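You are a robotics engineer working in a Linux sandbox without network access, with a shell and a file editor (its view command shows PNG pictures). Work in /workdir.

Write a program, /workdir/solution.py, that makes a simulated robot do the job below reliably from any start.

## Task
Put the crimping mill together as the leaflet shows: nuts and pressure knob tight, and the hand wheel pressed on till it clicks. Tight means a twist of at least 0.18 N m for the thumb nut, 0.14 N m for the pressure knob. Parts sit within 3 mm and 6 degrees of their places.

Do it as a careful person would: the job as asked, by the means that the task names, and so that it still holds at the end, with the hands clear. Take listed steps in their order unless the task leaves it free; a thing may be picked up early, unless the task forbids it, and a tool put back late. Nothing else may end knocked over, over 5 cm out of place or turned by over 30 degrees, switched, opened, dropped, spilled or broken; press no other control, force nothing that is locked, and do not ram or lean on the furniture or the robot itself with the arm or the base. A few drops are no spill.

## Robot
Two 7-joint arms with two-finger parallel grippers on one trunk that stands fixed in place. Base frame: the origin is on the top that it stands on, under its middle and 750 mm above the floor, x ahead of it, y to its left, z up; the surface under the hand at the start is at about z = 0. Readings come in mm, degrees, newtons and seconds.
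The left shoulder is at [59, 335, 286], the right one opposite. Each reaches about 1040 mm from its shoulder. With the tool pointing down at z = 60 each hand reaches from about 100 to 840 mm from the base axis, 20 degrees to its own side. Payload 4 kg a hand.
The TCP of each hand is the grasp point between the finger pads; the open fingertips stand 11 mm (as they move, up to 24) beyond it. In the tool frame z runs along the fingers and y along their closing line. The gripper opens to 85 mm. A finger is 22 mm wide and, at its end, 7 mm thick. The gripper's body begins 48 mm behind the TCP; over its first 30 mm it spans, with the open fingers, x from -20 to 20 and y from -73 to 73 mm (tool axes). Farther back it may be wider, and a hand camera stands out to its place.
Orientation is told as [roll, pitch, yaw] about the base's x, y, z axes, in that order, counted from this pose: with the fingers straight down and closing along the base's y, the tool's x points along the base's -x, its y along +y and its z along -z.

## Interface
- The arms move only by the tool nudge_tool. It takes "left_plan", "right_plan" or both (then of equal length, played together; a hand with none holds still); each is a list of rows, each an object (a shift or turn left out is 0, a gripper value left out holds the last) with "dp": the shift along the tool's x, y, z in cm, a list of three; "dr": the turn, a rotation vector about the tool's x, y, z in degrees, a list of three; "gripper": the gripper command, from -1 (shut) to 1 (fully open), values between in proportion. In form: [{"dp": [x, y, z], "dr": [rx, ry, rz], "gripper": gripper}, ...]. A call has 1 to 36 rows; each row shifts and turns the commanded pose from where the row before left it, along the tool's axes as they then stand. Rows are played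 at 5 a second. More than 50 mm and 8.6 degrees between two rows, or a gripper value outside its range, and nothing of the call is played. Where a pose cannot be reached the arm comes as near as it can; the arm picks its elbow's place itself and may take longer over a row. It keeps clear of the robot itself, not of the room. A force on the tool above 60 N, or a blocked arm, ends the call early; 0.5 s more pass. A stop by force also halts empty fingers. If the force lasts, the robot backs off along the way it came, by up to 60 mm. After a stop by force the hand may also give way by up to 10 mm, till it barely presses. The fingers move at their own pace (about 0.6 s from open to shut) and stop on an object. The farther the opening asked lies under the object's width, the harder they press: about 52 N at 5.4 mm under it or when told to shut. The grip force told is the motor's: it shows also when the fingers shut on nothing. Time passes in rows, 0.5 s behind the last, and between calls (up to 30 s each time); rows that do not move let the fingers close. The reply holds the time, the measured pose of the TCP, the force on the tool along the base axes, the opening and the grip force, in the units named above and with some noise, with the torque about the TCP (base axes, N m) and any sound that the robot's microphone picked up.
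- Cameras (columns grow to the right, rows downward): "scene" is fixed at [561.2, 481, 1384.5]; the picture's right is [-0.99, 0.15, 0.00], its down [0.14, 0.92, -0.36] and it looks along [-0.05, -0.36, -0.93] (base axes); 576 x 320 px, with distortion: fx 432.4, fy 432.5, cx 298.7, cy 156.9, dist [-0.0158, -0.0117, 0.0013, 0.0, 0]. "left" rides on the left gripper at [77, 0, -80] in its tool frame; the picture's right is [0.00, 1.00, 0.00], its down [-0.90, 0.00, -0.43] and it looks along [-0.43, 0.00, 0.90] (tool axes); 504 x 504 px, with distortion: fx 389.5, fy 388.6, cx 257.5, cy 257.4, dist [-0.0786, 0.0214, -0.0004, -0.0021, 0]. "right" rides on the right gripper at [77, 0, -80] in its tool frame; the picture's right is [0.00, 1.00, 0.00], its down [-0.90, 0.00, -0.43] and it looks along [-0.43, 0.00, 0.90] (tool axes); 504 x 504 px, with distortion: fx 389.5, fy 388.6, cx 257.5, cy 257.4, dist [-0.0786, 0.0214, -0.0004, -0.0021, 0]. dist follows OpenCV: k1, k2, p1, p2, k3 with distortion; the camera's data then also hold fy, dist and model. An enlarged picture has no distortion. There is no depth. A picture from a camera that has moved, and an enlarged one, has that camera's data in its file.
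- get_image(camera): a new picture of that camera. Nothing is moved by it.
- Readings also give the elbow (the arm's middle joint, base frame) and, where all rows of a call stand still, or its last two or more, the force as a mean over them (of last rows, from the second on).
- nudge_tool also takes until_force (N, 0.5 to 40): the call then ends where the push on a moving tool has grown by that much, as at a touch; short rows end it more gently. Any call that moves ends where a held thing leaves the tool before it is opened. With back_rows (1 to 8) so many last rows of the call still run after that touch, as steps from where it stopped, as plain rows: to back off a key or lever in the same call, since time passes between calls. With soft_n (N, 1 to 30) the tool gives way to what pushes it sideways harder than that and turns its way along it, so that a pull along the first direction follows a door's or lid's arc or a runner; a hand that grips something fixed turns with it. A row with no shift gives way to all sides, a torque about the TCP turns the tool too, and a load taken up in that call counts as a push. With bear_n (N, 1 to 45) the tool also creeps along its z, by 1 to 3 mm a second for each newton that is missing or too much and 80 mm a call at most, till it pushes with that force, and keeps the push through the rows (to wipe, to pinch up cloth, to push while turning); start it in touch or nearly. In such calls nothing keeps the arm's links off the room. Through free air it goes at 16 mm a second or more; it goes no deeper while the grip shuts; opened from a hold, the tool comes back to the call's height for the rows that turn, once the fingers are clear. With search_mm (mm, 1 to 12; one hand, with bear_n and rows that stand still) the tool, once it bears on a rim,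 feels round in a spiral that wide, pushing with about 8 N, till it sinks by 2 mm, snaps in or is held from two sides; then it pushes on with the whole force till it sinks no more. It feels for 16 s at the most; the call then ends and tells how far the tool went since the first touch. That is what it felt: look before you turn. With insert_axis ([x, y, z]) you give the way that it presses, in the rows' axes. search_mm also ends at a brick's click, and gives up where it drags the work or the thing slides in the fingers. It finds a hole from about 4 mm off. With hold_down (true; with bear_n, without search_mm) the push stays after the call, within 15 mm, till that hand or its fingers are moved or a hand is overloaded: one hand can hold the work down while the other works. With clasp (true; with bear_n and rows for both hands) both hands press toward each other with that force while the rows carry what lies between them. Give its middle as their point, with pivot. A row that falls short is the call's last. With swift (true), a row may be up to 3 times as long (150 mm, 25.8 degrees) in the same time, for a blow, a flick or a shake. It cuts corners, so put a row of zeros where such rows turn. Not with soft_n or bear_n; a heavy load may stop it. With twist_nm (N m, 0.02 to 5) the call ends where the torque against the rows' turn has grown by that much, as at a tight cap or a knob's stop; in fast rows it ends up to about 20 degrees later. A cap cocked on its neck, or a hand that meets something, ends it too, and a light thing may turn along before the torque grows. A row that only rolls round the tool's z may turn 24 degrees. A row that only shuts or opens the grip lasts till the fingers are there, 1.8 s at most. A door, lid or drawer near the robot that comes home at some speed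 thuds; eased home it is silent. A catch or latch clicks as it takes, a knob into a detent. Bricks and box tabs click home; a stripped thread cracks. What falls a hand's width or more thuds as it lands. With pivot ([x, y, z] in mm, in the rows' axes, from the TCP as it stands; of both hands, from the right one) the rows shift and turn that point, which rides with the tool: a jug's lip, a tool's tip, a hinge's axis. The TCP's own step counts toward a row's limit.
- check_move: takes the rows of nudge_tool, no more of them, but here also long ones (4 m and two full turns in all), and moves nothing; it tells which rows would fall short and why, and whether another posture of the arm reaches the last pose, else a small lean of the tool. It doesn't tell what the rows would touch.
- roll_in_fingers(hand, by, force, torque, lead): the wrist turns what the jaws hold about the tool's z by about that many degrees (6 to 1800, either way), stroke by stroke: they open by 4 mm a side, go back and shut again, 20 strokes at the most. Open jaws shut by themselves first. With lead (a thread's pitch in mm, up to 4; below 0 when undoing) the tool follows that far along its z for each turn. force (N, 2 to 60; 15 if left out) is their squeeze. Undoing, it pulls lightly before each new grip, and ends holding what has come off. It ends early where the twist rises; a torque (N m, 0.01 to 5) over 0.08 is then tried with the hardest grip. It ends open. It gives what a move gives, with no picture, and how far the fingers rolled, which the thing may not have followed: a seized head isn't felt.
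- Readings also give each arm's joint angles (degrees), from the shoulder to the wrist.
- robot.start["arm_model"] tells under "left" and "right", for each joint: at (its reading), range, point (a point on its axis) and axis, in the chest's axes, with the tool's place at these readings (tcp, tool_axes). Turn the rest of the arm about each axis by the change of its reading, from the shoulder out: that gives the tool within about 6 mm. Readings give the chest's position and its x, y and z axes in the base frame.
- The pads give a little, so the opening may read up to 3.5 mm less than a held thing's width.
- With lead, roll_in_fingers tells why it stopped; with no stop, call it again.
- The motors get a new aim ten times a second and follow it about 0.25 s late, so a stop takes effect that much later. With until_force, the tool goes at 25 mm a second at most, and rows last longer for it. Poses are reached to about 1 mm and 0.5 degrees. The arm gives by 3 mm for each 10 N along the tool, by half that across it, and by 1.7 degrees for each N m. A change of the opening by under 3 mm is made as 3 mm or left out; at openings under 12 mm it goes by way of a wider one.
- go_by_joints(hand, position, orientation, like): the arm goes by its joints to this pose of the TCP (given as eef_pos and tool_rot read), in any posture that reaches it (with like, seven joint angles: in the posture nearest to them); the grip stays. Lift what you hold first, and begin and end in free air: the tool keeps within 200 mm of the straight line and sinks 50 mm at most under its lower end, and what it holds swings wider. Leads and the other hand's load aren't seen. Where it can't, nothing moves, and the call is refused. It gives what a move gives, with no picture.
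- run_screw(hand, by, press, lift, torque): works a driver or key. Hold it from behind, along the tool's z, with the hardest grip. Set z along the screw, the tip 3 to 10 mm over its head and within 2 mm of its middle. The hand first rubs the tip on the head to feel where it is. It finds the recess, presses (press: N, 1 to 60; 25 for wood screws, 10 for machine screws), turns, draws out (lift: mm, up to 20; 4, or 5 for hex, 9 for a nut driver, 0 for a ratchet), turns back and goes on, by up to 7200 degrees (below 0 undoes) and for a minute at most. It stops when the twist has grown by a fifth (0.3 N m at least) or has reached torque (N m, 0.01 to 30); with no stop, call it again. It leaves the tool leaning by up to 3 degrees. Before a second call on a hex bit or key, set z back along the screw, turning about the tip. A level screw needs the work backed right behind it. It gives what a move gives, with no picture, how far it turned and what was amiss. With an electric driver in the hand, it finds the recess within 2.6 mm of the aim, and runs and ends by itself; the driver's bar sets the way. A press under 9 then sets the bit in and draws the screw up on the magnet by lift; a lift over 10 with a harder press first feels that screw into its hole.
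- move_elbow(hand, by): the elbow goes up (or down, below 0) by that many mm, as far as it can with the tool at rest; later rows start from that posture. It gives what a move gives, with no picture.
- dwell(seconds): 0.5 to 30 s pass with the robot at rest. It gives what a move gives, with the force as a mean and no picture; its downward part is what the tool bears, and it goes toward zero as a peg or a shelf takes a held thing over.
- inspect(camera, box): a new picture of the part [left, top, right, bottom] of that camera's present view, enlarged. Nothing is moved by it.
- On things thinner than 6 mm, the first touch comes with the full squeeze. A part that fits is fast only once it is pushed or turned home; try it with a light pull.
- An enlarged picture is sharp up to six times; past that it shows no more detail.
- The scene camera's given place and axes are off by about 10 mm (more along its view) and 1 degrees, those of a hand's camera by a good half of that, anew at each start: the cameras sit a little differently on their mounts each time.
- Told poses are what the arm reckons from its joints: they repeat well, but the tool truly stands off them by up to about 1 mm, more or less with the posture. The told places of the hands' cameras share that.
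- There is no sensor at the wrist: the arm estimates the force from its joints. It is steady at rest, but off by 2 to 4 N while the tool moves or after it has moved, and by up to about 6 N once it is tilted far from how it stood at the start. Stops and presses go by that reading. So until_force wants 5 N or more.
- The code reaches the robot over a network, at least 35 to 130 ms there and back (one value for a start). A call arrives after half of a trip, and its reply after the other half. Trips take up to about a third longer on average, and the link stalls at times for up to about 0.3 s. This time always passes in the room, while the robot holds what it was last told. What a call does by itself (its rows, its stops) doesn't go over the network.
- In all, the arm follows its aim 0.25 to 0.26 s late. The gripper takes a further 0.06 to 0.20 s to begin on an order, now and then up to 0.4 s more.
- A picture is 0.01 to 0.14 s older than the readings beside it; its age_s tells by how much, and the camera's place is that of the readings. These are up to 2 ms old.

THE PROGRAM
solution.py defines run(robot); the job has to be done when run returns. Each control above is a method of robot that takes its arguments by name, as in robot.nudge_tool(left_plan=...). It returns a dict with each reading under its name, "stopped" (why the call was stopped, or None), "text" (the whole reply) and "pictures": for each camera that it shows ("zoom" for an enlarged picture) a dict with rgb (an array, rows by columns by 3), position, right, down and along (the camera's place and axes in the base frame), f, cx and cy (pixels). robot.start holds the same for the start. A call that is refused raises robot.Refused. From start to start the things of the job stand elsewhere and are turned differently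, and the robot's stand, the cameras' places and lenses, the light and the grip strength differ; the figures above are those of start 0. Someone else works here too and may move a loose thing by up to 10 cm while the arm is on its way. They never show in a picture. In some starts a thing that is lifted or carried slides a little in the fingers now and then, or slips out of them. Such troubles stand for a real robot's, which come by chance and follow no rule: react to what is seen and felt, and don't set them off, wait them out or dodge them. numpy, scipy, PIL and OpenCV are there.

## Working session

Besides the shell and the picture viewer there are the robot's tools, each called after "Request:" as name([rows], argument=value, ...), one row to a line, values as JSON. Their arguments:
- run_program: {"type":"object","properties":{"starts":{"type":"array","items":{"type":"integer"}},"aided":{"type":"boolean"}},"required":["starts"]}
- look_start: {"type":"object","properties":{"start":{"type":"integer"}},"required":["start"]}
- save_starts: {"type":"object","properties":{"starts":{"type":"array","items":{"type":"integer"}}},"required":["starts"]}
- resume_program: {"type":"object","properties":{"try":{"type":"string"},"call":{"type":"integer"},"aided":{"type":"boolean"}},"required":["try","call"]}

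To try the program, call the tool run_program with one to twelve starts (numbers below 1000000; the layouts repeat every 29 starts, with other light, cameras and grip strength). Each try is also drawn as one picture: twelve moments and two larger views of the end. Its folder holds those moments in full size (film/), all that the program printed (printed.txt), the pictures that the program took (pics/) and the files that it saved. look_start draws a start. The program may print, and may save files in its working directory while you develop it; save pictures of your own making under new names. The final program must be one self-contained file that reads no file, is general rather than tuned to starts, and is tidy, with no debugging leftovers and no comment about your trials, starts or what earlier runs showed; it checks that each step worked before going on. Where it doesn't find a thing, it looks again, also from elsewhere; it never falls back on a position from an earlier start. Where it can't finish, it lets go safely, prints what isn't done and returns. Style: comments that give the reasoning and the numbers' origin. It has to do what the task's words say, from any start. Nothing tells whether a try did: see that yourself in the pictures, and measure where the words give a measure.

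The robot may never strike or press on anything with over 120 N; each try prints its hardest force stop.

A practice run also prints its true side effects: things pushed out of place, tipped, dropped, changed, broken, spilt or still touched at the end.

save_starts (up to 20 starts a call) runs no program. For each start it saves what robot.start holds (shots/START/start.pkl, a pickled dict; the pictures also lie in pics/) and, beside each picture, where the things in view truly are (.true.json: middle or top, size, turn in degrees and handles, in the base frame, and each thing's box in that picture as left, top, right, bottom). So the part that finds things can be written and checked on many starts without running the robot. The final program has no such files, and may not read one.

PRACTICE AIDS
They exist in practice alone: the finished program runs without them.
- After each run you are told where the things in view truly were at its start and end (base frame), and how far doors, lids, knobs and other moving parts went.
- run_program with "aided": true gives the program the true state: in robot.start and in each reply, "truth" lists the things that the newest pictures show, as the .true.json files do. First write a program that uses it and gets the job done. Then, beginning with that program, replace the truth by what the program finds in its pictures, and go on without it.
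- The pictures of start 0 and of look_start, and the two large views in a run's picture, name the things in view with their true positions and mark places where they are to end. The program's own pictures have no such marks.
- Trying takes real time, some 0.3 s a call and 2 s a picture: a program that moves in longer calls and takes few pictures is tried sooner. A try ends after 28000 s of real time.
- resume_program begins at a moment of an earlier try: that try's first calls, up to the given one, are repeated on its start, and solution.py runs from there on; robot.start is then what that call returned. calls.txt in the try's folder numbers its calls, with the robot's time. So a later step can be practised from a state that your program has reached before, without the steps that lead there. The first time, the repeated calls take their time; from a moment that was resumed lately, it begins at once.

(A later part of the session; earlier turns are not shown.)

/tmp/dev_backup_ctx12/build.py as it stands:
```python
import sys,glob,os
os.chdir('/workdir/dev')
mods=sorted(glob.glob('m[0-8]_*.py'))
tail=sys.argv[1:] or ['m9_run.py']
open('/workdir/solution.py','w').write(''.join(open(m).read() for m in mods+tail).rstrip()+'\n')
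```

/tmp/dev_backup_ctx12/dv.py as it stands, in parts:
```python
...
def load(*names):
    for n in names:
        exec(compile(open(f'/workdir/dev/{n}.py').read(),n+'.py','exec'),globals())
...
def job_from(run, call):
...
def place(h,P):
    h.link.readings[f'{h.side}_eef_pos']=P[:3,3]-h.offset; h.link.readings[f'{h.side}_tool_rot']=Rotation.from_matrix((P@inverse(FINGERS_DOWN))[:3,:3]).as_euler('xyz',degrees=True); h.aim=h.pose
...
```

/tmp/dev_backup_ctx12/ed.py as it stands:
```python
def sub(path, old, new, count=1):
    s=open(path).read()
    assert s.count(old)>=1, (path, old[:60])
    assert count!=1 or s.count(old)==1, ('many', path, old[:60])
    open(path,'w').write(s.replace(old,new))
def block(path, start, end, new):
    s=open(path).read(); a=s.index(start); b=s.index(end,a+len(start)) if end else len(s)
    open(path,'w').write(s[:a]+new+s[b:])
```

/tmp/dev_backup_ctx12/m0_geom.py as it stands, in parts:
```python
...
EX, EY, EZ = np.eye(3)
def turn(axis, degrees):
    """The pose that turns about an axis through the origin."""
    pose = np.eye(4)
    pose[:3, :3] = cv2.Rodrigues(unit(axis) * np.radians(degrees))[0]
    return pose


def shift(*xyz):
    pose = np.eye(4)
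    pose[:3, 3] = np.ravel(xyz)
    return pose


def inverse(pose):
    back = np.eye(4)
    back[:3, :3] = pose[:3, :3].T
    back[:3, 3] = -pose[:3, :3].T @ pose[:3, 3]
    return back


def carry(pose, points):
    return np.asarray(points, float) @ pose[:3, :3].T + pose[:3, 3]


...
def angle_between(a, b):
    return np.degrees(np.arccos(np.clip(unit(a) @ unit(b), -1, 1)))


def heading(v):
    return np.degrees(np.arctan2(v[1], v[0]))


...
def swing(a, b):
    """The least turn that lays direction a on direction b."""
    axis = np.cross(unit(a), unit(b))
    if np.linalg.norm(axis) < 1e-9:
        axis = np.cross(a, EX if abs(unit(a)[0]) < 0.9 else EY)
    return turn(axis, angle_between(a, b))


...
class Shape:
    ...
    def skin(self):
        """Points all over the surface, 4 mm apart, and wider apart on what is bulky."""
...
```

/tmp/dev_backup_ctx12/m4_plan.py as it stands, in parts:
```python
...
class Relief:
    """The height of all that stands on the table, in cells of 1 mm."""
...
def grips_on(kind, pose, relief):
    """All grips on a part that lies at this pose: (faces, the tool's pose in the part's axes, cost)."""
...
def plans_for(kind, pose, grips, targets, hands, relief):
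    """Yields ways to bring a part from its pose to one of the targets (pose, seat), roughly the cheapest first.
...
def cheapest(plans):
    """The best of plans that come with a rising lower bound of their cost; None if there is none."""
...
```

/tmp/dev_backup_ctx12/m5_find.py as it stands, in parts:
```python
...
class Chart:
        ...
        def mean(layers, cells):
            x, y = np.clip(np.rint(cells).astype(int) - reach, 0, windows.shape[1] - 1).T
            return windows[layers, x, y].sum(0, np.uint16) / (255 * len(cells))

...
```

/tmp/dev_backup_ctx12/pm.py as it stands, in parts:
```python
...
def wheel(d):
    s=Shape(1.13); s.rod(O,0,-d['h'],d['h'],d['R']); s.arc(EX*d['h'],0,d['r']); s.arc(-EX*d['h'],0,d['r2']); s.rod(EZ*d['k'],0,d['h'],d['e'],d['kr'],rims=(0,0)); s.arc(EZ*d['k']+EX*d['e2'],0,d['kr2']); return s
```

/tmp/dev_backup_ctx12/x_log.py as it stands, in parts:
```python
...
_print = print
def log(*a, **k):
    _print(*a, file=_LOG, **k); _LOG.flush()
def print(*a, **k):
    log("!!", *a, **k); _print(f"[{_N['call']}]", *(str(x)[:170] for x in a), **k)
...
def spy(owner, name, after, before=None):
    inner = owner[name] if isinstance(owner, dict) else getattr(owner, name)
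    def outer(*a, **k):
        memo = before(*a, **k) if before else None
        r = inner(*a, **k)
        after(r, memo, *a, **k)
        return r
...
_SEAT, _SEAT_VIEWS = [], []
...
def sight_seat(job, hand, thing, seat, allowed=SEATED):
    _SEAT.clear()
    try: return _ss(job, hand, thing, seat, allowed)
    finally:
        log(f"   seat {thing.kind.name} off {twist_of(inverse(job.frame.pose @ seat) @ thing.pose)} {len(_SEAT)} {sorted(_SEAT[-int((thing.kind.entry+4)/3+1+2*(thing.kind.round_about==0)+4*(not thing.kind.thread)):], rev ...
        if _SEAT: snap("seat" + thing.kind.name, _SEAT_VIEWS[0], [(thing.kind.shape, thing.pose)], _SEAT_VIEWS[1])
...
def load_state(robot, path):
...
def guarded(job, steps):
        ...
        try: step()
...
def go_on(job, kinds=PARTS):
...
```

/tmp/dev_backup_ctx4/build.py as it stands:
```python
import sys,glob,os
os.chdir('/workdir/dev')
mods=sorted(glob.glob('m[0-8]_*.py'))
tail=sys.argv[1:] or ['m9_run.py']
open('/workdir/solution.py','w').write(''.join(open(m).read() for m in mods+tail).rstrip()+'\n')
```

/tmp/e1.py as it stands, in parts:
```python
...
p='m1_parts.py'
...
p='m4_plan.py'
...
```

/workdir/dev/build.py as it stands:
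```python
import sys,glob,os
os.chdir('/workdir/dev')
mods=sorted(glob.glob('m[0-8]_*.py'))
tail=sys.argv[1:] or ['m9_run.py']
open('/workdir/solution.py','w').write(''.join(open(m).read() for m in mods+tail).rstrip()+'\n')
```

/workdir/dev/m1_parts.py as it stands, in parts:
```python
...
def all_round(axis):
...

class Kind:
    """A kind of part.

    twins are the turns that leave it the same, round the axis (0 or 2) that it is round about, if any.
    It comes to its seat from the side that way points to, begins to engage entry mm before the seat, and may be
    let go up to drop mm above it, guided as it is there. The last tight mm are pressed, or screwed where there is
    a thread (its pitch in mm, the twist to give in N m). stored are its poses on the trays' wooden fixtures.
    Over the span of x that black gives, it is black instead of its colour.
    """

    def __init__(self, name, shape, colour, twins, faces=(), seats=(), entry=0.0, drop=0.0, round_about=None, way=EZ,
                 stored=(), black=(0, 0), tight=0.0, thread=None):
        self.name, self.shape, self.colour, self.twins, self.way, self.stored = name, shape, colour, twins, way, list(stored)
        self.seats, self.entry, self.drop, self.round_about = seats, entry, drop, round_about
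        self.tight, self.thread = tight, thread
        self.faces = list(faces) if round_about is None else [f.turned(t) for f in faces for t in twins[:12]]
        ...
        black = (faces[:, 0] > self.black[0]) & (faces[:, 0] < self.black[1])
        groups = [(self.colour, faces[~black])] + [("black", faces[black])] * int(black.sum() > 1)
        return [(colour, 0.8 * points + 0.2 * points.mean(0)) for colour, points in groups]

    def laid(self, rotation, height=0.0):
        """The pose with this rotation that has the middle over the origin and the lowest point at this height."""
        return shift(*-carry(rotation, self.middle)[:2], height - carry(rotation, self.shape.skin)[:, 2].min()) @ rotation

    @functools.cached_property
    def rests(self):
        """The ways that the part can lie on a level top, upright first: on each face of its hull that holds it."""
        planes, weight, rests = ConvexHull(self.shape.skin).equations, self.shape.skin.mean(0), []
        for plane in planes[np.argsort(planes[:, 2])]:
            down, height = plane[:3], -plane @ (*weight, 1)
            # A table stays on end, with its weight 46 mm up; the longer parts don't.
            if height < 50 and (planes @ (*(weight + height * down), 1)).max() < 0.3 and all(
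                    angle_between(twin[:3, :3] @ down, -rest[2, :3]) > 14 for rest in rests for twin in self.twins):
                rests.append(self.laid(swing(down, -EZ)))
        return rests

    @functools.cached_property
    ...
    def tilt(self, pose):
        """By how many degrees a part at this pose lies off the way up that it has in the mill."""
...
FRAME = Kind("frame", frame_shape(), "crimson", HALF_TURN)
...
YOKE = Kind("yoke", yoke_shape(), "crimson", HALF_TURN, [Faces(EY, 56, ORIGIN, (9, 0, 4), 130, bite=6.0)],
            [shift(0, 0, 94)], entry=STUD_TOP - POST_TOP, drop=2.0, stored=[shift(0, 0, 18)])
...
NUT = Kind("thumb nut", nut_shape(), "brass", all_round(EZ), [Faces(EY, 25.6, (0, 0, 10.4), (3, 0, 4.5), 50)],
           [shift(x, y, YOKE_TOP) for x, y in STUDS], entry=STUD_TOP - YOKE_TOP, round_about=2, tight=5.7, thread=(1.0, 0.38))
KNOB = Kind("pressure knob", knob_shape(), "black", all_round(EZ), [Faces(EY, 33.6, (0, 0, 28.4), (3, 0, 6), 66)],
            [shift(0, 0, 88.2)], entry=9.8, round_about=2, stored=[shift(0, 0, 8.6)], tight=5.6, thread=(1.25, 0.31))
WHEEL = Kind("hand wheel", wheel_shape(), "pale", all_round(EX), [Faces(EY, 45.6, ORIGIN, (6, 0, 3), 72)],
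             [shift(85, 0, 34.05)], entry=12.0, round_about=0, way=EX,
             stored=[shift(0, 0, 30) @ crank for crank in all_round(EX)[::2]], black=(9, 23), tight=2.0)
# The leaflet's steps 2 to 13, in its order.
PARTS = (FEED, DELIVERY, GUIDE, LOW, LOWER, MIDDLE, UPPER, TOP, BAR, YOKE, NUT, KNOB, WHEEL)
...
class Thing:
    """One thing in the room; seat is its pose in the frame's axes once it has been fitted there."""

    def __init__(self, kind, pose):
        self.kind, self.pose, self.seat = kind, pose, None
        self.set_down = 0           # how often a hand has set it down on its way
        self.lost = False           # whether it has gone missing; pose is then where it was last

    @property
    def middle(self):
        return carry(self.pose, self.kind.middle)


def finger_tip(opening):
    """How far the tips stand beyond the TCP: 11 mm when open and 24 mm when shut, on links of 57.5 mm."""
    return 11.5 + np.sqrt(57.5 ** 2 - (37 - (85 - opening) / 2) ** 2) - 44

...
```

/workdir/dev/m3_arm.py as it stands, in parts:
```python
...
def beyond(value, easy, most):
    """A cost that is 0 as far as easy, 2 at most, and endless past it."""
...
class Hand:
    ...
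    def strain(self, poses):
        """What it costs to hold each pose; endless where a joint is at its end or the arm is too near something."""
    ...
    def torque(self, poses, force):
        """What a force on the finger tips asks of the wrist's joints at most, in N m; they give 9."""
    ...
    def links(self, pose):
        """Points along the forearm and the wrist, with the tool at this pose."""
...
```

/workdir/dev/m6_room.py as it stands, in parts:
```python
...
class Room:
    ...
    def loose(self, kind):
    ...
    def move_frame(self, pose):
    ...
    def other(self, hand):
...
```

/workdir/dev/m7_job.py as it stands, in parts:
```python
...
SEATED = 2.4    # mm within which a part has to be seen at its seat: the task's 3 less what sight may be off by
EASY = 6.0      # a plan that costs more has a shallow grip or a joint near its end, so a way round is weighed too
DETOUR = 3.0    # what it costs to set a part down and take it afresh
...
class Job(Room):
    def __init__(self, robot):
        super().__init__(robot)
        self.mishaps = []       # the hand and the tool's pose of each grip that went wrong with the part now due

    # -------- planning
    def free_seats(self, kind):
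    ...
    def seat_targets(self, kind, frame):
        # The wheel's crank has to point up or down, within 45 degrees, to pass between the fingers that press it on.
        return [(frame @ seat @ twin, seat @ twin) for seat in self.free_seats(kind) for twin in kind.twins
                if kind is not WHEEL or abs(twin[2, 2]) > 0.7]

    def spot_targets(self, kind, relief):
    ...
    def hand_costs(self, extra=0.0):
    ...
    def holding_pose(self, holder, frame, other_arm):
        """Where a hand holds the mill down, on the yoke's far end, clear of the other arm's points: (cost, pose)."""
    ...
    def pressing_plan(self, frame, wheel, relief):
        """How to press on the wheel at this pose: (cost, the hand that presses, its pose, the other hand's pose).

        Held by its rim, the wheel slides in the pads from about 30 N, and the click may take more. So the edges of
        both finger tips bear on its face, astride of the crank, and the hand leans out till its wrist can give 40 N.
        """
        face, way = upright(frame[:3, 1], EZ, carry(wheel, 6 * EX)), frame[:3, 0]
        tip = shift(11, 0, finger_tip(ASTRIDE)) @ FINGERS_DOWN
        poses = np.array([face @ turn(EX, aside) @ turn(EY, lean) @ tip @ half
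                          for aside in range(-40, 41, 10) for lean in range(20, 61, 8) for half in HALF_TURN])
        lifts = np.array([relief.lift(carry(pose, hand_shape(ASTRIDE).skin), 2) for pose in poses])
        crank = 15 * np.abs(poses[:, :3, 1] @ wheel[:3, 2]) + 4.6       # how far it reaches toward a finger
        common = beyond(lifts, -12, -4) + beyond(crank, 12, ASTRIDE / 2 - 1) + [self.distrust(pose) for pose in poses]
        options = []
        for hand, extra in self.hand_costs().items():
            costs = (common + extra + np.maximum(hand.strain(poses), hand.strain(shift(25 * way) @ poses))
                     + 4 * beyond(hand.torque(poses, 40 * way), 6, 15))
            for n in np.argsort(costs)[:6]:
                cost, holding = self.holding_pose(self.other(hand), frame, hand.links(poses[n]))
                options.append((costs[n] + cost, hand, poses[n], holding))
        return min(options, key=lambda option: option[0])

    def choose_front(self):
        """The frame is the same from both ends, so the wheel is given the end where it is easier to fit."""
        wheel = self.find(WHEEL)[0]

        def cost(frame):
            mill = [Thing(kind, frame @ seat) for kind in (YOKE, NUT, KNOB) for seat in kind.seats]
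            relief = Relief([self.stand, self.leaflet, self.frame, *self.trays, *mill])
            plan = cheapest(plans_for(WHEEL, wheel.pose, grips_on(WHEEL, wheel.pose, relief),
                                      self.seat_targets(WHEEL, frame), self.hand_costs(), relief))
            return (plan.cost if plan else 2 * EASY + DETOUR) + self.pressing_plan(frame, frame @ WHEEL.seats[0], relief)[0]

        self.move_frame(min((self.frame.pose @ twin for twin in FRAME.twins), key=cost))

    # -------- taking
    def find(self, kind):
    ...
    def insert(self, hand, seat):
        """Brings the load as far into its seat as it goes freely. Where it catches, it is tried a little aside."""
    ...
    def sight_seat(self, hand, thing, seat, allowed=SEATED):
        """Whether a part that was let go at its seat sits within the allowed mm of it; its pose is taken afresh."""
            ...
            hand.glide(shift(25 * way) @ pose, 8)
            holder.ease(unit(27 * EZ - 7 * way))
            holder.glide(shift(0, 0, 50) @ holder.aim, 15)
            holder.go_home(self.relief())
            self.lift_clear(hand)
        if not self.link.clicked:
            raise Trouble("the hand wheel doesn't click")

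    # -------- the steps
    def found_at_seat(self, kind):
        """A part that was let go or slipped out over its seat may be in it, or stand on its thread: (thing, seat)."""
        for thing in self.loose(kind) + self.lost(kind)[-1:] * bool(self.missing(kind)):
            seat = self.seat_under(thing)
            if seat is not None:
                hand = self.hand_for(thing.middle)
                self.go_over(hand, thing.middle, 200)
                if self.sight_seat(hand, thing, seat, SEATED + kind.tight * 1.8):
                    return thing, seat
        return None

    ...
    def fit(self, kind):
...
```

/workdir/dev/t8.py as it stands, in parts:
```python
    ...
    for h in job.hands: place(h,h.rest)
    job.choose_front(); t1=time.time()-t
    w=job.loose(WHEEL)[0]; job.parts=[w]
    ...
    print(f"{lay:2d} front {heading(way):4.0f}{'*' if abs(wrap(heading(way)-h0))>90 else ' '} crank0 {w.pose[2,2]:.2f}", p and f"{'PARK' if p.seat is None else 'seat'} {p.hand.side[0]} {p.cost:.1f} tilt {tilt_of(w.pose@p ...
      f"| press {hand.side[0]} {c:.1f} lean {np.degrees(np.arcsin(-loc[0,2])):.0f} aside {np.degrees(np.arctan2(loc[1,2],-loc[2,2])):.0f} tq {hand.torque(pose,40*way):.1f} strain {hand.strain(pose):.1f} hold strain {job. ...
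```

```bash
cd /workdir/dev; export OMP_NUM_THREADS=1; cat > _t.py <<'E'
from dv import *
import os
def vol(sh):
    v=[(8*np.prod(h),p[:3,3]) for p,h in sh.boxes]+[(2*np.pi*r*r*h,p[:3,3]) for p,r,h in sh.rods]
    return sum(a*b for a,b in v)/sum(a for a,b in v)
for k in PARTS:
    planes, weight, rests = ConvexHull(k.shape.skin).equations, vol(k.shape), []
    for plane in planes[np.argsort(planes[:, 2])]:
        down, height = plane[:3], -plane @ (*weight, 1)
        if height < 50 and (planes @ (*(weight + height * down), 1)).max() < 0.3 and all(
                angle_between(twin[:3, :3] @ down, -rest[2, :3]) > 14 for rest in rests for twin in k.twins):
            rests.append(k.laid(swing(down, -EZ)))
    print(k.name, k.shape.skin.mean(0), weight, [round(k.tilt(r)) for r in k.rests],[round(k.tilt(r)) for r in rests])
for run in ('030_start111','029_start74'):
    job=job_from(run,None); wheel=job.loose(WHEEL)[0]
    for h in job.hands: place(h,h.rest)
    for twin in FRAME.twins:
        frame=job.frame.pose@twin
        mill = [Thing(kind, frame @ seat) for kind in (YOKE, NUT, KNOB) for seat in kind.seats]
        relief = Relief([job.stand, job.leaflet, job.frame, *job.trays, *mill])
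        plan = cheapest(plans_for(WHEEL, wheel.pose, grips_on(WHEEL, wheel.pose, relief), job.seat_targets(WHEEL, frame), job.hand_costs(), relief))
        c,hand,pose,hold=job.pressing_plan(frame, frame @ WHEEL.seats[0], relief); loc=inverse(frame)@pose
        print(run, frame[:3,3], round(heading(frame[:3,0])), plan and round(plan.cost,1), c, hand.side, hand.torque(pose,40*frame[:3,0]), hand.strain(pose), f"lean {np.degrees(np.arcsin(-loc[0,2])):.0f} aside {np.degrees(np.arctan2(loc[1,2],-loc[2,2])):.0f}", job.holding_pose(job.other(hand),frame,hand.links(pose))[0])
E
python3 _t.py
```

```text
feed table [ 0.    0.   31.02] [ 0.    0.   32.91] [0, 74, 74, 77, 77, 180] [0, 74, 74, 77, 77, 180]
delivery table [ 0.    0.   31.02] [ 0.    0.   32.91] [0, 74, 77, 180] [0, 74, 77, 180]
paper guide [0.   0.   0.82] [0.   0.   2.31] [0, 90, 90, 180] [0, 90, 90, 180]
low bearing [-0.    0.   -0.45] [ 0.    0.   -0.58] [0, 90, 90, 180] [0, 90, 90, 180]
lower roller [-3.64  0.    0.52] [-2.65  0.    0.  ] [8] [8]
middle bearing [-0.  0. -0.] [ 0. -0.  0.] [0, 90, 90] [0, 90, 90]
upper roller [-10.41   0.     0.53] [-4.03  0.    0.  ] [8] [8]
top bearing [-0.    0.    0.45] [ 0.   -0.    0.64] [0, 90, 90, 180] [0, 90, 90, 180]
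pressure bar [-0. -0.  0.] [0. 0. 0.] [0, 90] [0, 90]
yoke [-0.  0.  0.] [0. 0. 0.] [0, 90, 180] [0, 90, 180]
thumb nut [-0.44  0.    8.  ] [0.   0.   8.84] [0, 44, 90, 180] [0, 44, 90, 180]
pressure knob [-0.48  0.   22.4 ] [ 0.    0.   26.31] [0, 59, 90, 180] [0, 59, 90, 180]
hand wheel [4.54 0.   5.48] [0.72 0.   0.77] [7, 64, 90, 39, 24] [7, 64, 90, 27, 13]
030_start111 [434.26  56.19  -0.28] 5 3.4 4.0608563076096225 left 12.107226629239964 0.3715512819225202 lean 20 aside 0 -0.21389176627861672
030_start111 [434.26  56.19  -0.28] -175 None -0.02454994437890165 right 5.490146951505392 0.1581834995937146 lean 20 aside 0 -0.18273344397261626
029_start74 [467.55  -9.76  -0.12] 175 None -0.049796271561982346 left 6.439453978212865 0.0 lean 28 aside -10 -0.06886983195379598
029_start74 [467.55  -9.76  -0.12] -5 3.4 5.159290147031533 right 12.42977726692962 0.6396693489056098 lean 20 aside 10 -0.20935426999985957
```

```bash
cd /workdir/dev; sed -n '/def take(self/,/def match_load/p' m7_job.py; sed -n '/def close_on/,/def take(self/p' m7_job.py | tail -12
```

```text
    def take(self, thing, plan):
        """Grips a part and lifts it; one that was left in its seat is drawn out the way that it went in."""
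        hand, seat = plan.hand, self.seat_under(thing)
        self.close_on(hand, thing, plan.faces, plan.grip)
        if seat is None:
            hand.glide(raised(hand.aim, 40), 8)
        elif self.back_out(hand, seat):
            self.let_go(hand)
            raise Trouble(f"the {thing.kind.name} doesn't come free of the mill")

    def match_load(self, hand):
        if not max(faces.width - 4.5, 1) < width < faces.width + 2:
            hand.open_to(max(width, faces.width) + APPROACH_SLACK)
            hand.follow([out] + steps_between(out, above, 20))
            raise Trouble(f"the fingers shut to {width:.1f} mm on the {thing.kind.name}, which is {faces.width} mm wide")
        # The pads centre the part and square it with themselves.
        held = inverse(hand.pose) @ thing.pose
        axes = held @ faces.axes
        held = turned_about(held, swing(axes[:3, 1], np.sign(axes[1, 1]) * EY), axes[:3, 3])
        hand.load, hand.faces = thing, faces
        hand.taken = hand.load_pose = shift(0, -axes[1, 3], 0) @ held

    def take(self, thing, plan):
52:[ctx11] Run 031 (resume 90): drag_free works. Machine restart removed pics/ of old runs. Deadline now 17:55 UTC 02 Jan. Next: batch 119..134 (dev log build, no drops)
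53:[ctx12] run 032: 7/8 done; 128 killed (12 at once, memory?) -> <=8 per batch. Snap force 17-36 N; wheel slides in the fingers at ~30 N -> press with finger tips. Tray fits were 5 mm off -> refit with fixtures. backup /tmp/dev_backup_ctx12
```

```bash
cd /workdir/dev; export OMP_NUM_THREADS=1; cat > _e.py <<'E'
from ed import *
sub('m1_parts.py', '''        planes, weight, rests = ConvexHull(self.shape.skin).equations, self.shape.skin.mean(0), []
        for plane in planes[np.argsort(planes[:, 2])]:
            down, height = plane[:3], -plane @ (*weight, 1)
            # A table stays on end, with its weight 46 mm up; the longer parts don't.
            if height < 50 and (planes @ (*(weight + height * down), 1)).max() < 0.3 and all(
                    angle_between(twin[:3, :3] @ down, -rest[2, :3]) > 14 for rest in rests for twin in self.twins):
                rests.append(self.laid(swing(down, -EZ)))
        return rests
''','''        skin, weight, rests = self.shape.skin, self.shape.weight, []
        planes, rocked = ConvexHull(skin).equations, np.array([turn(EZ, way) @ turn(EX, 3) for way in range(0, 360, 45)])
        for down in planes[np.argsort(planes[:, 2]), :3]:
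            levelled = carry(swing(down, -EZ), weight - skin)
            # Rocking it must not lower its weight. A table stays on end, with that 46 mm up; the longer parts don't.
            if levelled[:, 2].max() < min(50, (levelled @ rocked[:, :3, 2].T).max(0).min() + 0.1) and all(
                    angle_between(twin[:3, :3] @ down, -rest[2, :3]) > 14 for rest in rests for twin in self.twins):
                rests.append(self.laid(swing(down, -EZ)))
        return rests
''')
sub('m0_geom.py', '''    @functools.cached_property
    def skin(self):''','''    @property
    def weight(self):
        """The centre of gravity."""
        volumes = [8 * half.prod() for _, half in self.boxes] + [2 * np.pi * radius ** 2 * half for _, radius, half in self.rods]
        return np.average([pose[:3, 3] for pose, *_ in self.boxes + self.rods], 0, volumes)

    @functools.cached_property
    def skin(self):''')
E
python3 _e.py; sed -n '/def carry/,/^def /p' m0_geom.py; cat > _t.py <<'E'
from dv import *
for k in PARTS:
    print(k.name,[ (round(k.tilt(r)), round(float(carry(r,k.shape.weight)[2]),1)) for r in k.rests])
for r in WHEEL.rests: print(r[:3], 'crank', carry(r,[22,0,15]))
E
python3 _t.py
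```

```text
def carry(pose, points):
    return np.asarray(points, float) @ pose[:3, :3].T + pose[:3, 3]


def unit(v):
feed table [(0, 32.9), (74, 45.6), (74, 45.6), (77, 23.9), (77, 23.9), (180, 8.1)]
delivery table [(0, 32.9), (74, 45.6), (77, 23.9), (180, 8.1)]
paper guide [(0, 12.3), (35, 15.9), (90, 4.0), (90, 19.0), (180, 7.7)]
low bearing [(0, 5.6), (90, 14.0), (90, 9.4), (180, 6.7)]
lower roller [(8, 14.7)]
middle bearing [(0, 13.7), (90, 14.0), (90, 9.4)]
upper roller [(8, 14.7)]
top bearing [(0, 9.6), (90, 14.0), (90, 9.4), (180, 8.4)]
pressure bar [(0, 3.9), (90, 13.8)]
yoke [(0, 4.0), (90, 28.0), (180, 4.0)]
thumb nut [(0, 8.8), (44, 11.1), (90, 12.7), (180, 5.5)]
pressure knob [(0, 26.3), (59, 16.7), (90, 16.7), (180, 7.6)]
hand wheel [(7, 23.4), (64, 15.0), (90, 6.7), (42, 20.2), (27, 22.1), (13, 22.7)]
[[ 1.   -0.    0.   -8.  ]
 [-0.    0.99  0.12  0.  ]
 [-0.   -0.12  0.99 22.63]] crank [14.    1.81 37.52]
[[ 0.44 -0.03  0.9  -3.48]
 [-0.03  1.    0.05  0.26]
 [-0.9  -0.05  0.43 15.28]] crank [19.59  0.33  1.99]
[[ 0.  0. -1. -0.]
 [ 0.  1.  0. -0.]
 [ 1. -0.  0.  6.]] crank [-15.  -0.  28.]
[[ 0.45 -0.59  0.67 -3.62]
 [-0.59  0.37  0.72  4.7 ]
 [-0.67 -0.72 -0.18 20.81]] crank [16.4   2.58  3.39]
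[[ 0.5   0.74  0.45 -3.99]
 [ 0.74 -0.09 -0.67 -5.91]
 [-0.45  0.67 -0.59 22.9 ]] crank [13.77  0.34  4.07]
[[ 0.04  0.97  0.23 -0.34]
 [ 0.97  0.01 -0.23 -7.78]
 [-0.23  0.23 -0.95 23.57]] crank [ 4.04 10.12  4.35]
```

```bash
cd /workdir/dev; export OMP_NUM_THREADS=1; cat > _e.py <<'E'
from ed import *
sub('m1_parts.py', '''        skin, weight, rests = self.shape.skin, self.shape.weight, []
        planes, rocked = ConvexHull(skin).equations, np.array([turn(EZ, way) @ turn(EX, 3) for way in range(0, 360, 45)])
        for down in planes[np.argsort(planes[:, 2]), :3]:
            levelled = carry(swing(down, -EZ), weight - skin)
            # Rocking it must not lower its weight. A table stays on end, with that 46 mm up; the longer parts don't.
            if levelled[:, 2].max() < min(50, (levelled @ rocked[:, :3, 2].T).max(0).min() + 0.1) and all(
                    angle_between(twin[:3, :3] @ down, -rest[2, :3]) > 14 for rest in rests for twin in self.twins):
                rests.append(self.laid(swing(down, -EZ)))
        return rests
''','''        planes, weight, rests = ConvexHull(self.shape.skin).equations, self.shape.skin.mean(0), []
        for plane in planes[np.argsort(planes[:, 2])]:
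            down, height = plane[:3], -plane @ (*weight, 1)
            # A table stays on end, with its weight 46 mm up; the longer parts don't.
            if height < 50 and (planes @ (*(weight + height * down), 1)).max() < 0.3 and all(
                    angle_between(twin[:3, :3] @ down, -rest[2, :3]) > 14 for rest in rests for twin in self.twins):
                rests.append(self.laid(swing(down, -EZ)))
        return rests
''')
sub('m0_geom.py','''    @property
    def weight(self):
        """The centre of gravity."""
        volumes = [8 * half.prod() for _, half in self.boxes] + [2 * np.pi * radius ** 2 * half for _, radius, half in self.rods]
        return np.average([pose[:3, 3] for pose, *_ in self.boxes + self.rods], 0, volumes)

''','')
sub('m1_parts.py','''             stored=[shift(0, 0, 30) @ crank for crank in all_round(EX)[::2]], black=(9, 23), tight=2.0)
''','''             stored=[shift(0, 0, z) @ crank for z in (30, 22.8) for crank in all_round(EX)[::2]], black=(9, 23), tight=2.0)
WHEEL.rests = [rest for rest in WHEEL.rests if abs(rest[2, 1]) < 0.2]       # propped on its crank askew, it rolls on
''')
sub('m1_parts.py','''a thread (its pitch in mm, the twist to give in N m). stored are its poses on the trays' wooden fixtures.
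    Over the span of x that black gives, it is black instead of its colour.''','''a thread (its pitch in mm, the twist to give in N m). stored are poses that it may have besides its rests, as on
    the trays' wooden fixtures. Over the span of x that black gives, it is black instead of its colour.''')
sub('m7_job.py','''        self.mishaps = []       # the hand and the tool's pose of each grip that went wrong with the part now due
''','''        self.mishaps = []       # the hand and the tool's pose of each grip that went wrong with the part now due
        self.cranks = []        # the turns of the wheel that leave its crank out of the way of the fingers that press it on
''')
sub('m7_job.py','''        # The wheel's crank has to point up or down, within 45 degrees, to pass between the fingers that press it on.
        return [(frame @ seat @ twin, seat @ twin) for seat in self.free_seats(kind) for twin in kind.twins
                if kind is not WHEEL or abs(twin[2, 2]) > 0.7]
''','''        twins = self.cranks if kind is WHEEL else kind.twins
        return [(frame @ seat @ twin, seat @ twin) for seat in self.free_seats(kind) for twin in twins]
''')
sub('m7_job.py','''+ 4 * beyond(hand.torque(poses, 40 * way), 6, 15))''','''+ 20 * beyond(hand.torque(poses, 40 * way), 6, 15))''')
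sub('m7_job.py','''        """The frame is the same from both ends, so the wheel is given the end where it is easier to fit."""
        wheel = self.find(WHEEL)[0]

        def cost(frame):
            mill = [Thing(kind, frame @ seat) for kind in (YOKE, NUT, KNOB) for seat in kind.seats]
            relief = Relief([self.stand, self.leaflet, self.frame, *self.trays, *mill])
            plan = cheapest(plans_for(WHEEL, wheel.pose, grips_on(WHEEL, wheel.pose, relief),
                                      self.seat_targets(WHEEL, frame), self.hand_costs(), relief))
            return (plan.cost if plan else 2 * EASY + DETOUR) + self.pressing_plan(frame, frame @ WHEEL.seats[0], relief)[0]

        self.move_frame(min((self.frame.pose @ twin for twin in FRAME.twins), key=cost))
''','''        """The frame is the same from both ends, so the wheel is given the end and the turns that are easiest to fit."""
        wheel, seat, options = self.find(WHEEL)[0], WHEEL.seats[0], []
        for frame in (self.frame.pose @ twin for twin in FRAME.twins):
            mill = [Thing(kind, frame @ seat) for kind in (YOKE, NUT, KNOB) for seat in kind.seats]
            relief = Relief([self.stand, self.leaflet, self.frame, *self.trays, *mill])
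            grips = grips_on(WHEEL, wheel.pose, relief)
            pressing = [self.pressing_plan(frame, frame @ seat @ twin, relief)[0] for twin in WHEEL.twins[:12]] * 2
            for twin, cost in zip(WHEEL.twins, pressing):
                target = frame @ seat @ twin, seat @ twin
                plan = cheapest(plans_for(WHEEL, wheel.pose, grips, [target], self.hand_costs(), relief))
                cranks = [twin for twin, other in zip(WHEEL.twins, pressing) if other <= cost + 1]
                options.append((cost + (plan.cost if plan else 2 * EASY + DETOUR), frame, cranks))
        _, frame, self.cranks = min(options, key=lambda option: option[0])
        self.move_frame(frame)
''')
sub('m7_job.py','''                if self.sight_seat(hand, thing, seat, SEATED + kind.tight * 1.8):
                    return thing, seat
''','''                if self.sight_seat(hand, thing, seat, SEATED + kind.tight * 1.8) and not self.crank_in_the_way(thing):
                    return thing, seat
''')
sub('m7_job.py','''    # -------- the steps
''','''    def crank_in_the_way(self, thing):
        return thing.kind is WHEEL and not self.link.clicked and np.isinf(
            self.pressing_plan(self.frame.pose, thing.pose, self.relief(thing))[0])

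    # -------- the steps
''')
E
python3 _e.py; sed -i 's/job.choose_front(); t1/job.choose_front(); ncr=len(job.cranks); t1/; s/({t1:.0f}s)/cranks {ncr} ({t1:.0f}s)/' t8.py; grep -n "def move_frame" -A12 m6_room.py; timeout 570 python3 t8.py
```

```text
72:    def move_frame(self, pose):
73-        self.frame.pose = pose
74-        for thing in self.fitted():
75-            thing.pose = pose @ thing.seat
76-
77-    # -------- where the hands go
78-    def other(self, hand):
79-        return self.hands[1 - self.hands.index(hand)]
80-
81-    def hand_for(self, point):
82-        return min(self.hands, key=lambda hand: np.linalg.norm(hand.shoulder - point))
83-
84-    def make_way_for(self, hand):
17 front  131  crank0 -0.00 PARK l 11.0 tilt 29 lean 26 crank 1.00 | press l 1.3 lean 20 aside 30 tq 7.3 strain 0.2 hold strain 0.0 cranks 14 (10s)
14 front  142  crank0 0.00 seat l 2.3 tilt 22 lean 15 crank -0.26 | press l 0.7 lean 20 aside 30 tq 6.0 strain 0.0 hold strain 0.0 cranks 18 (9s)
 9 front  105  crank0 -0.00 seat r 5.3 tilt 18 lean 31 crank 0.71 | press l 1.0 lean 20 aside 0 tq 6.0 strain 0.3 hold strain 0.0 cranks 16 (10s)
 8 front -146* crank0 0.00 seat l 2.2 tilt 21 lean 21 crank -0.50 | press r 0.3 lean 20 aside 20 tq 6.1 strain 0.1 hold strain 0.0 cranks 18 (10s)
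 6 front -128* crank0 0.00 seat l 3.5 tilt 10 lean 31 crank 0.50 | press r 2.0 lean 44 aside -20 tq 7.7 strain 0.0 hold strain 0.0 cranks 16 (10s)
 5 front -140* crank0 0.00 seat l 2.1 tilt 16 lean 21 crank -0.26 | press r 1.6 lean 20 aside 30 tq 7.1 strain 0.2 hold strain 0.0 cranks 20 (8s)
 4 front  136* crank0 0.00 seat r 4.8 tilt 18 lean 31 crank 0.71 | press l -0.1 lean 20 aside -20 tq 6.1 strain 0.0 hold strain 0.0 cranks 16 (9s)
10 front -138* crank0 -0.00 seat l 2.2 tilt 15 lean 21 crank 0.26 | press r 1.8 lean 28 aside -30 tq 7.1 strain 0.5 hold strain 0.0 cranks 20 (9s)
 7 front -122  crank0 -0.00 PARK l 8.4 tilt 33 lean 31 crank 1.00 | press r 0.4 lean 20 aside -10 tq 4.6 strain 0.5 hold strain 0.0 cranks 14 (8s)
 3 front -113* crank0 0.00 seat l 2.7 tilt 10 lean 31 crank 0.50 | press r 1.0 lean 44 aside -20 tq 7.3 strain 0.0 hold strain 0.0 cranks 16 (8s)
 1 front  100  crank0 -0.00 seat l 2.3 tilt 21 lean 15 crank -0.26 | press l 2.7 lean 44 aside 30 tq 7.8 strain 0.0 hold strain 0.0 cranks 18 (8s)
26 front -134  crank0 -0.00 seat r 5.7 tilt 21 lean 21 crank 0.50 | press r 0.8 lean 20 aside -20 tq 5.9 strain 0.1 hold strain 0.0 cranks 14 (8s)
24 front -175* crank0 -0.00 seat l 2.9 tilt 17 lean 33 crank -0.50 | press r 2.2 lean 28 aside 10 tq 7.4 strain 0.0 hold strain 0.0 cranks 20 (8s)
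22 front -132* crank0 0.00 seat l 3.2 tilt 10 lean 31 crank 0.50 | press r 0.4 lean 28 aside -20 tq 6.6 strain 0.0 hold strain 0.0 cranks 14 (9s)
19 front   93* crank0 -0.50 seat r 5.2 tilt 10 lean 31 crank -0.87 | press l -0.2 lean 20 aside -0 tq 6.2 strain 0.0 hold strain 0.0 cranks 14 (9s)
16 front  175  crank0 -0.00 seat r 5.1 tilt 18 lean 31 crank 0.71 | press l 0.1 lean 28 aside -10 tq 6.4 strain 0.0 hold strain 0.1 cranks 20 (8s)
15 front -146* crank0 -0.00 seat l 2.5 tilt 21 lean 21 crank -0.50 | press r 0.3 lean 20 aside 20 tq 6.2 strain 0.0 hold strain 0.0 cranks 18 (8s)
 2 front -160  crank0 -0.02 seat r 4.4 tilt 19 lean 31 crank 0.71 | press l 1.8 lean 28 aside 0 tq 7.3 strain 0.0 hold strain 0.0 cranks 18 (8s)
 0 front  158* crank0 0.00 seat r 4.6 tilt 18 lean 31 crank 0.71 | press l -0.1 lean 28 aside -10 tq 5.8 strain 0.0 hold strain 0.0 cranks 14 (8s)
```

```bash
cd /workdir/dev; export OMP_NUM_THREADS=1; cat > x_res.py <<'E'
def run(robot):
    def gap(path):
        r = pickle.load(open(path, "rb"))["readings"]
        return abs(r["time_s"] - robot.start["time_s"]) / 100 + np.abs(np.subtract(r["left_eef_pos"], robot.start["left_eef_pos"])).sum() + np.abs(np.subtract(r["right_eef_pos"], robot.start["right_eef_pos"])).sum()
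    path = min(glob.glob("/workdir/runs/03[2-9]_*/state_*.pkl"), key=gap)
    _print(path, gap(path))
    job = load_state(robot, path)
    twins, FRAME.twins = FRAME.twins, FRAME.twins[:1]
    job.choose_front(); FRAME.twins = twins
    guarded(job, (lambda: go_on(job), job.withdraw))
E
cat >> x_log.py <<'E'
spy(Job, "press_on", lambda r, m, job, t: log("   pressed"))
def _pp(r, m, job, frame, wheel, relief):
    loc = inverse(frame) @ r[2]
    if job.cranks: log(f"   press plan {r[1].side} cost {r[0]:.1f} lean {np.degrees(np.arcsin(-loc[0,2])):.0f} aside {np.degrees(np.arctan2(loc[1,2],-loc[2,2])):.0f} tq {r[1].torque(r[2], 40 * frame[:3, 0]):.1f} crank {(inverse(frame) @ wheel)[:3, 2]} way {frame[:3, 0]} tcp {r[2][:3, 3]}")
spy(Job, "pressing_plan", _pp)
E
python3 - <<'E'
import re
s=open('/workdir/dev/x_log.py').read()
s=s.replace('''{sorted(_SEAT[-int((thing.kind.entry+4)/3+1+2*(thing.kind.round_about==0)+4*(not thing.kind.thread)):], reverse=True)[:3]}''','''{sorted(_SEAT[-int((thing.kind.entry+4)/3+1+2*(thing.kind.round_about==0)+4*(not thing.kind.thread)+23*(thing.kind is WHEEL)):], reverse=True)[:3]}''')
open('/workdir/dev/x_log.py','w').write(s)
E
python3 build.py x_log.py x_res.py; cd /tmp && python3 -c "
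import sys; sys.path.insert(0,'/workdir'); import solution"; for r in /workdir/runs/032_*; do echo $r $(grep '^== hand wheel' $r/log.txt 2>/dev/null| head -1); done
```

```text
/workdir/runs/032_start120 == hand wheel at call 564 t 1500.5 real 3755 cpu 313
/workdir/runs/032_start121 == hand wheel at call 681 t 1757.1 real 4036 cpu 373
/workdir/runs/032_start122 == hand wheel at call 579 t 1538.6 real 3767 cpu 307
/workdir/runs/032_start124 == hand wheel at call 654 t 1766.4 real 4089 cpu 385
/workdir/runs/032_start125 == hand wheel at call 562 t 1495.8 real 3808 cpu 310
/workdir/runs/032_start127
/workdir/runs/032_start128
/workdir/runs/032_start129
/workdir/runs/032_start130 == hand wheel at call 797 t 1932.5 real 4310 cpu 424
/workdir/runs/032_start133 == hand wheel at call 730 t 1793.3 real 4126 cpu 343
/workdir/runs/032_start134
/workdir/runs/032_start136
```

Request:
resume_program(try="032_start125", call=562)

```text
start 125: the program ran to its end; ended at 1593 s after 52 calls; force stops 0; side effects: none; picture: runs/033_start125/film.png
truly, at the start (base frame, mm): mill frame middle [487.0, -171.0, 55.0], turned -74.0 degrees; low bearing middle [648.0, -496.0, 11.0], turned -164.0 degrees; low bearing middle [637.0, -388.0, 11.0], turned -25.0 degrees; middle bearing middle [558.0, -597.0, 20.0], turned -15.0 degrees; middle bearing middle [684.0, -403.0, 19.0], turned -22.0 degrees; top bearing middle [539.0, -524.0, 14.0], turned -160.0 degrees; top bearing middle [686.0, -584.0, 9.0], turned -118.0 degrees; lower roller middle [496.0, -422.0, 25.0], turned 168.0 degrees; upper roller middle [428.0, -419.0, 25.0], turned 168.0 degrees; pressure bar middle [521.0, 106.0, 18.0], turned 92.0 degrees; top yoke middle [446.0, 104.0, 18.0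], turned 92.0 degrees; feed table middle [596.0, 103.0, 25.0], turned 92.0 degrees; delivery table middle [664.0, 106.0, 25.0], turned 92.0 degrees; paper guide middle [665.0, -458.0, 15.0], turned -120.0 degrees; paper guide middle [553.0, -561.0, 16.0], turned 78.0 degrees; thumb nut middle [604.0, 196.0, 13.0], turned 82.0 degrees
truly, at the end (base frame, mm): mill frame middle [487.0, -172.0, 55.0], turned -75.0 degrees; middle bearing middle [471.0, -114.0, 48.0], turned -74.0 degrees; top bearing middle [471.0, -114.0, 71.0], turned 106.0 degrees; lower roller middle [486.0, -169.0, 34.0], turned -164.0 degrees; upper roller middle [489.0, -177.0, 61.0], turned -164.0 degrees; pressure bar middle [487.0, -172.0, 84.0], turned -74.0 degrees; top yoke middle [487.0, -171.0, 94.0], turned 106.0 degrees; feed table middle [537.0, -158.0, 26.0], turned 105.0 degrees; delivery table middle [436.0, -186.0, 26.0], turned 105.0 degrees; paper guide middle [546.0, -180.0, 51.0], turned -75.0 degrees; paper guide middle [533.0, -133.0, 51.0], turned -74.0 degrees; thumb nut middle [490.0, -108.0, 105.0], turned 89.0 degrees; thumb nut middle [483.0, -235.0, 105.0], turned -153.0 degrees; pressure knob middle [487.0, -171.0, 106.0], turned -134.0 degrees; hand wheel middle [462.0, -83.0, 34.0], turned 16.0 degrees; roller tray middle [536.0, -455.0, 15.0], turned 78.0 degrees
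/workdir/runs/032_start125/state_562.pkl 0.8069999999998981
[614] missing [] 1592.8 2231
```

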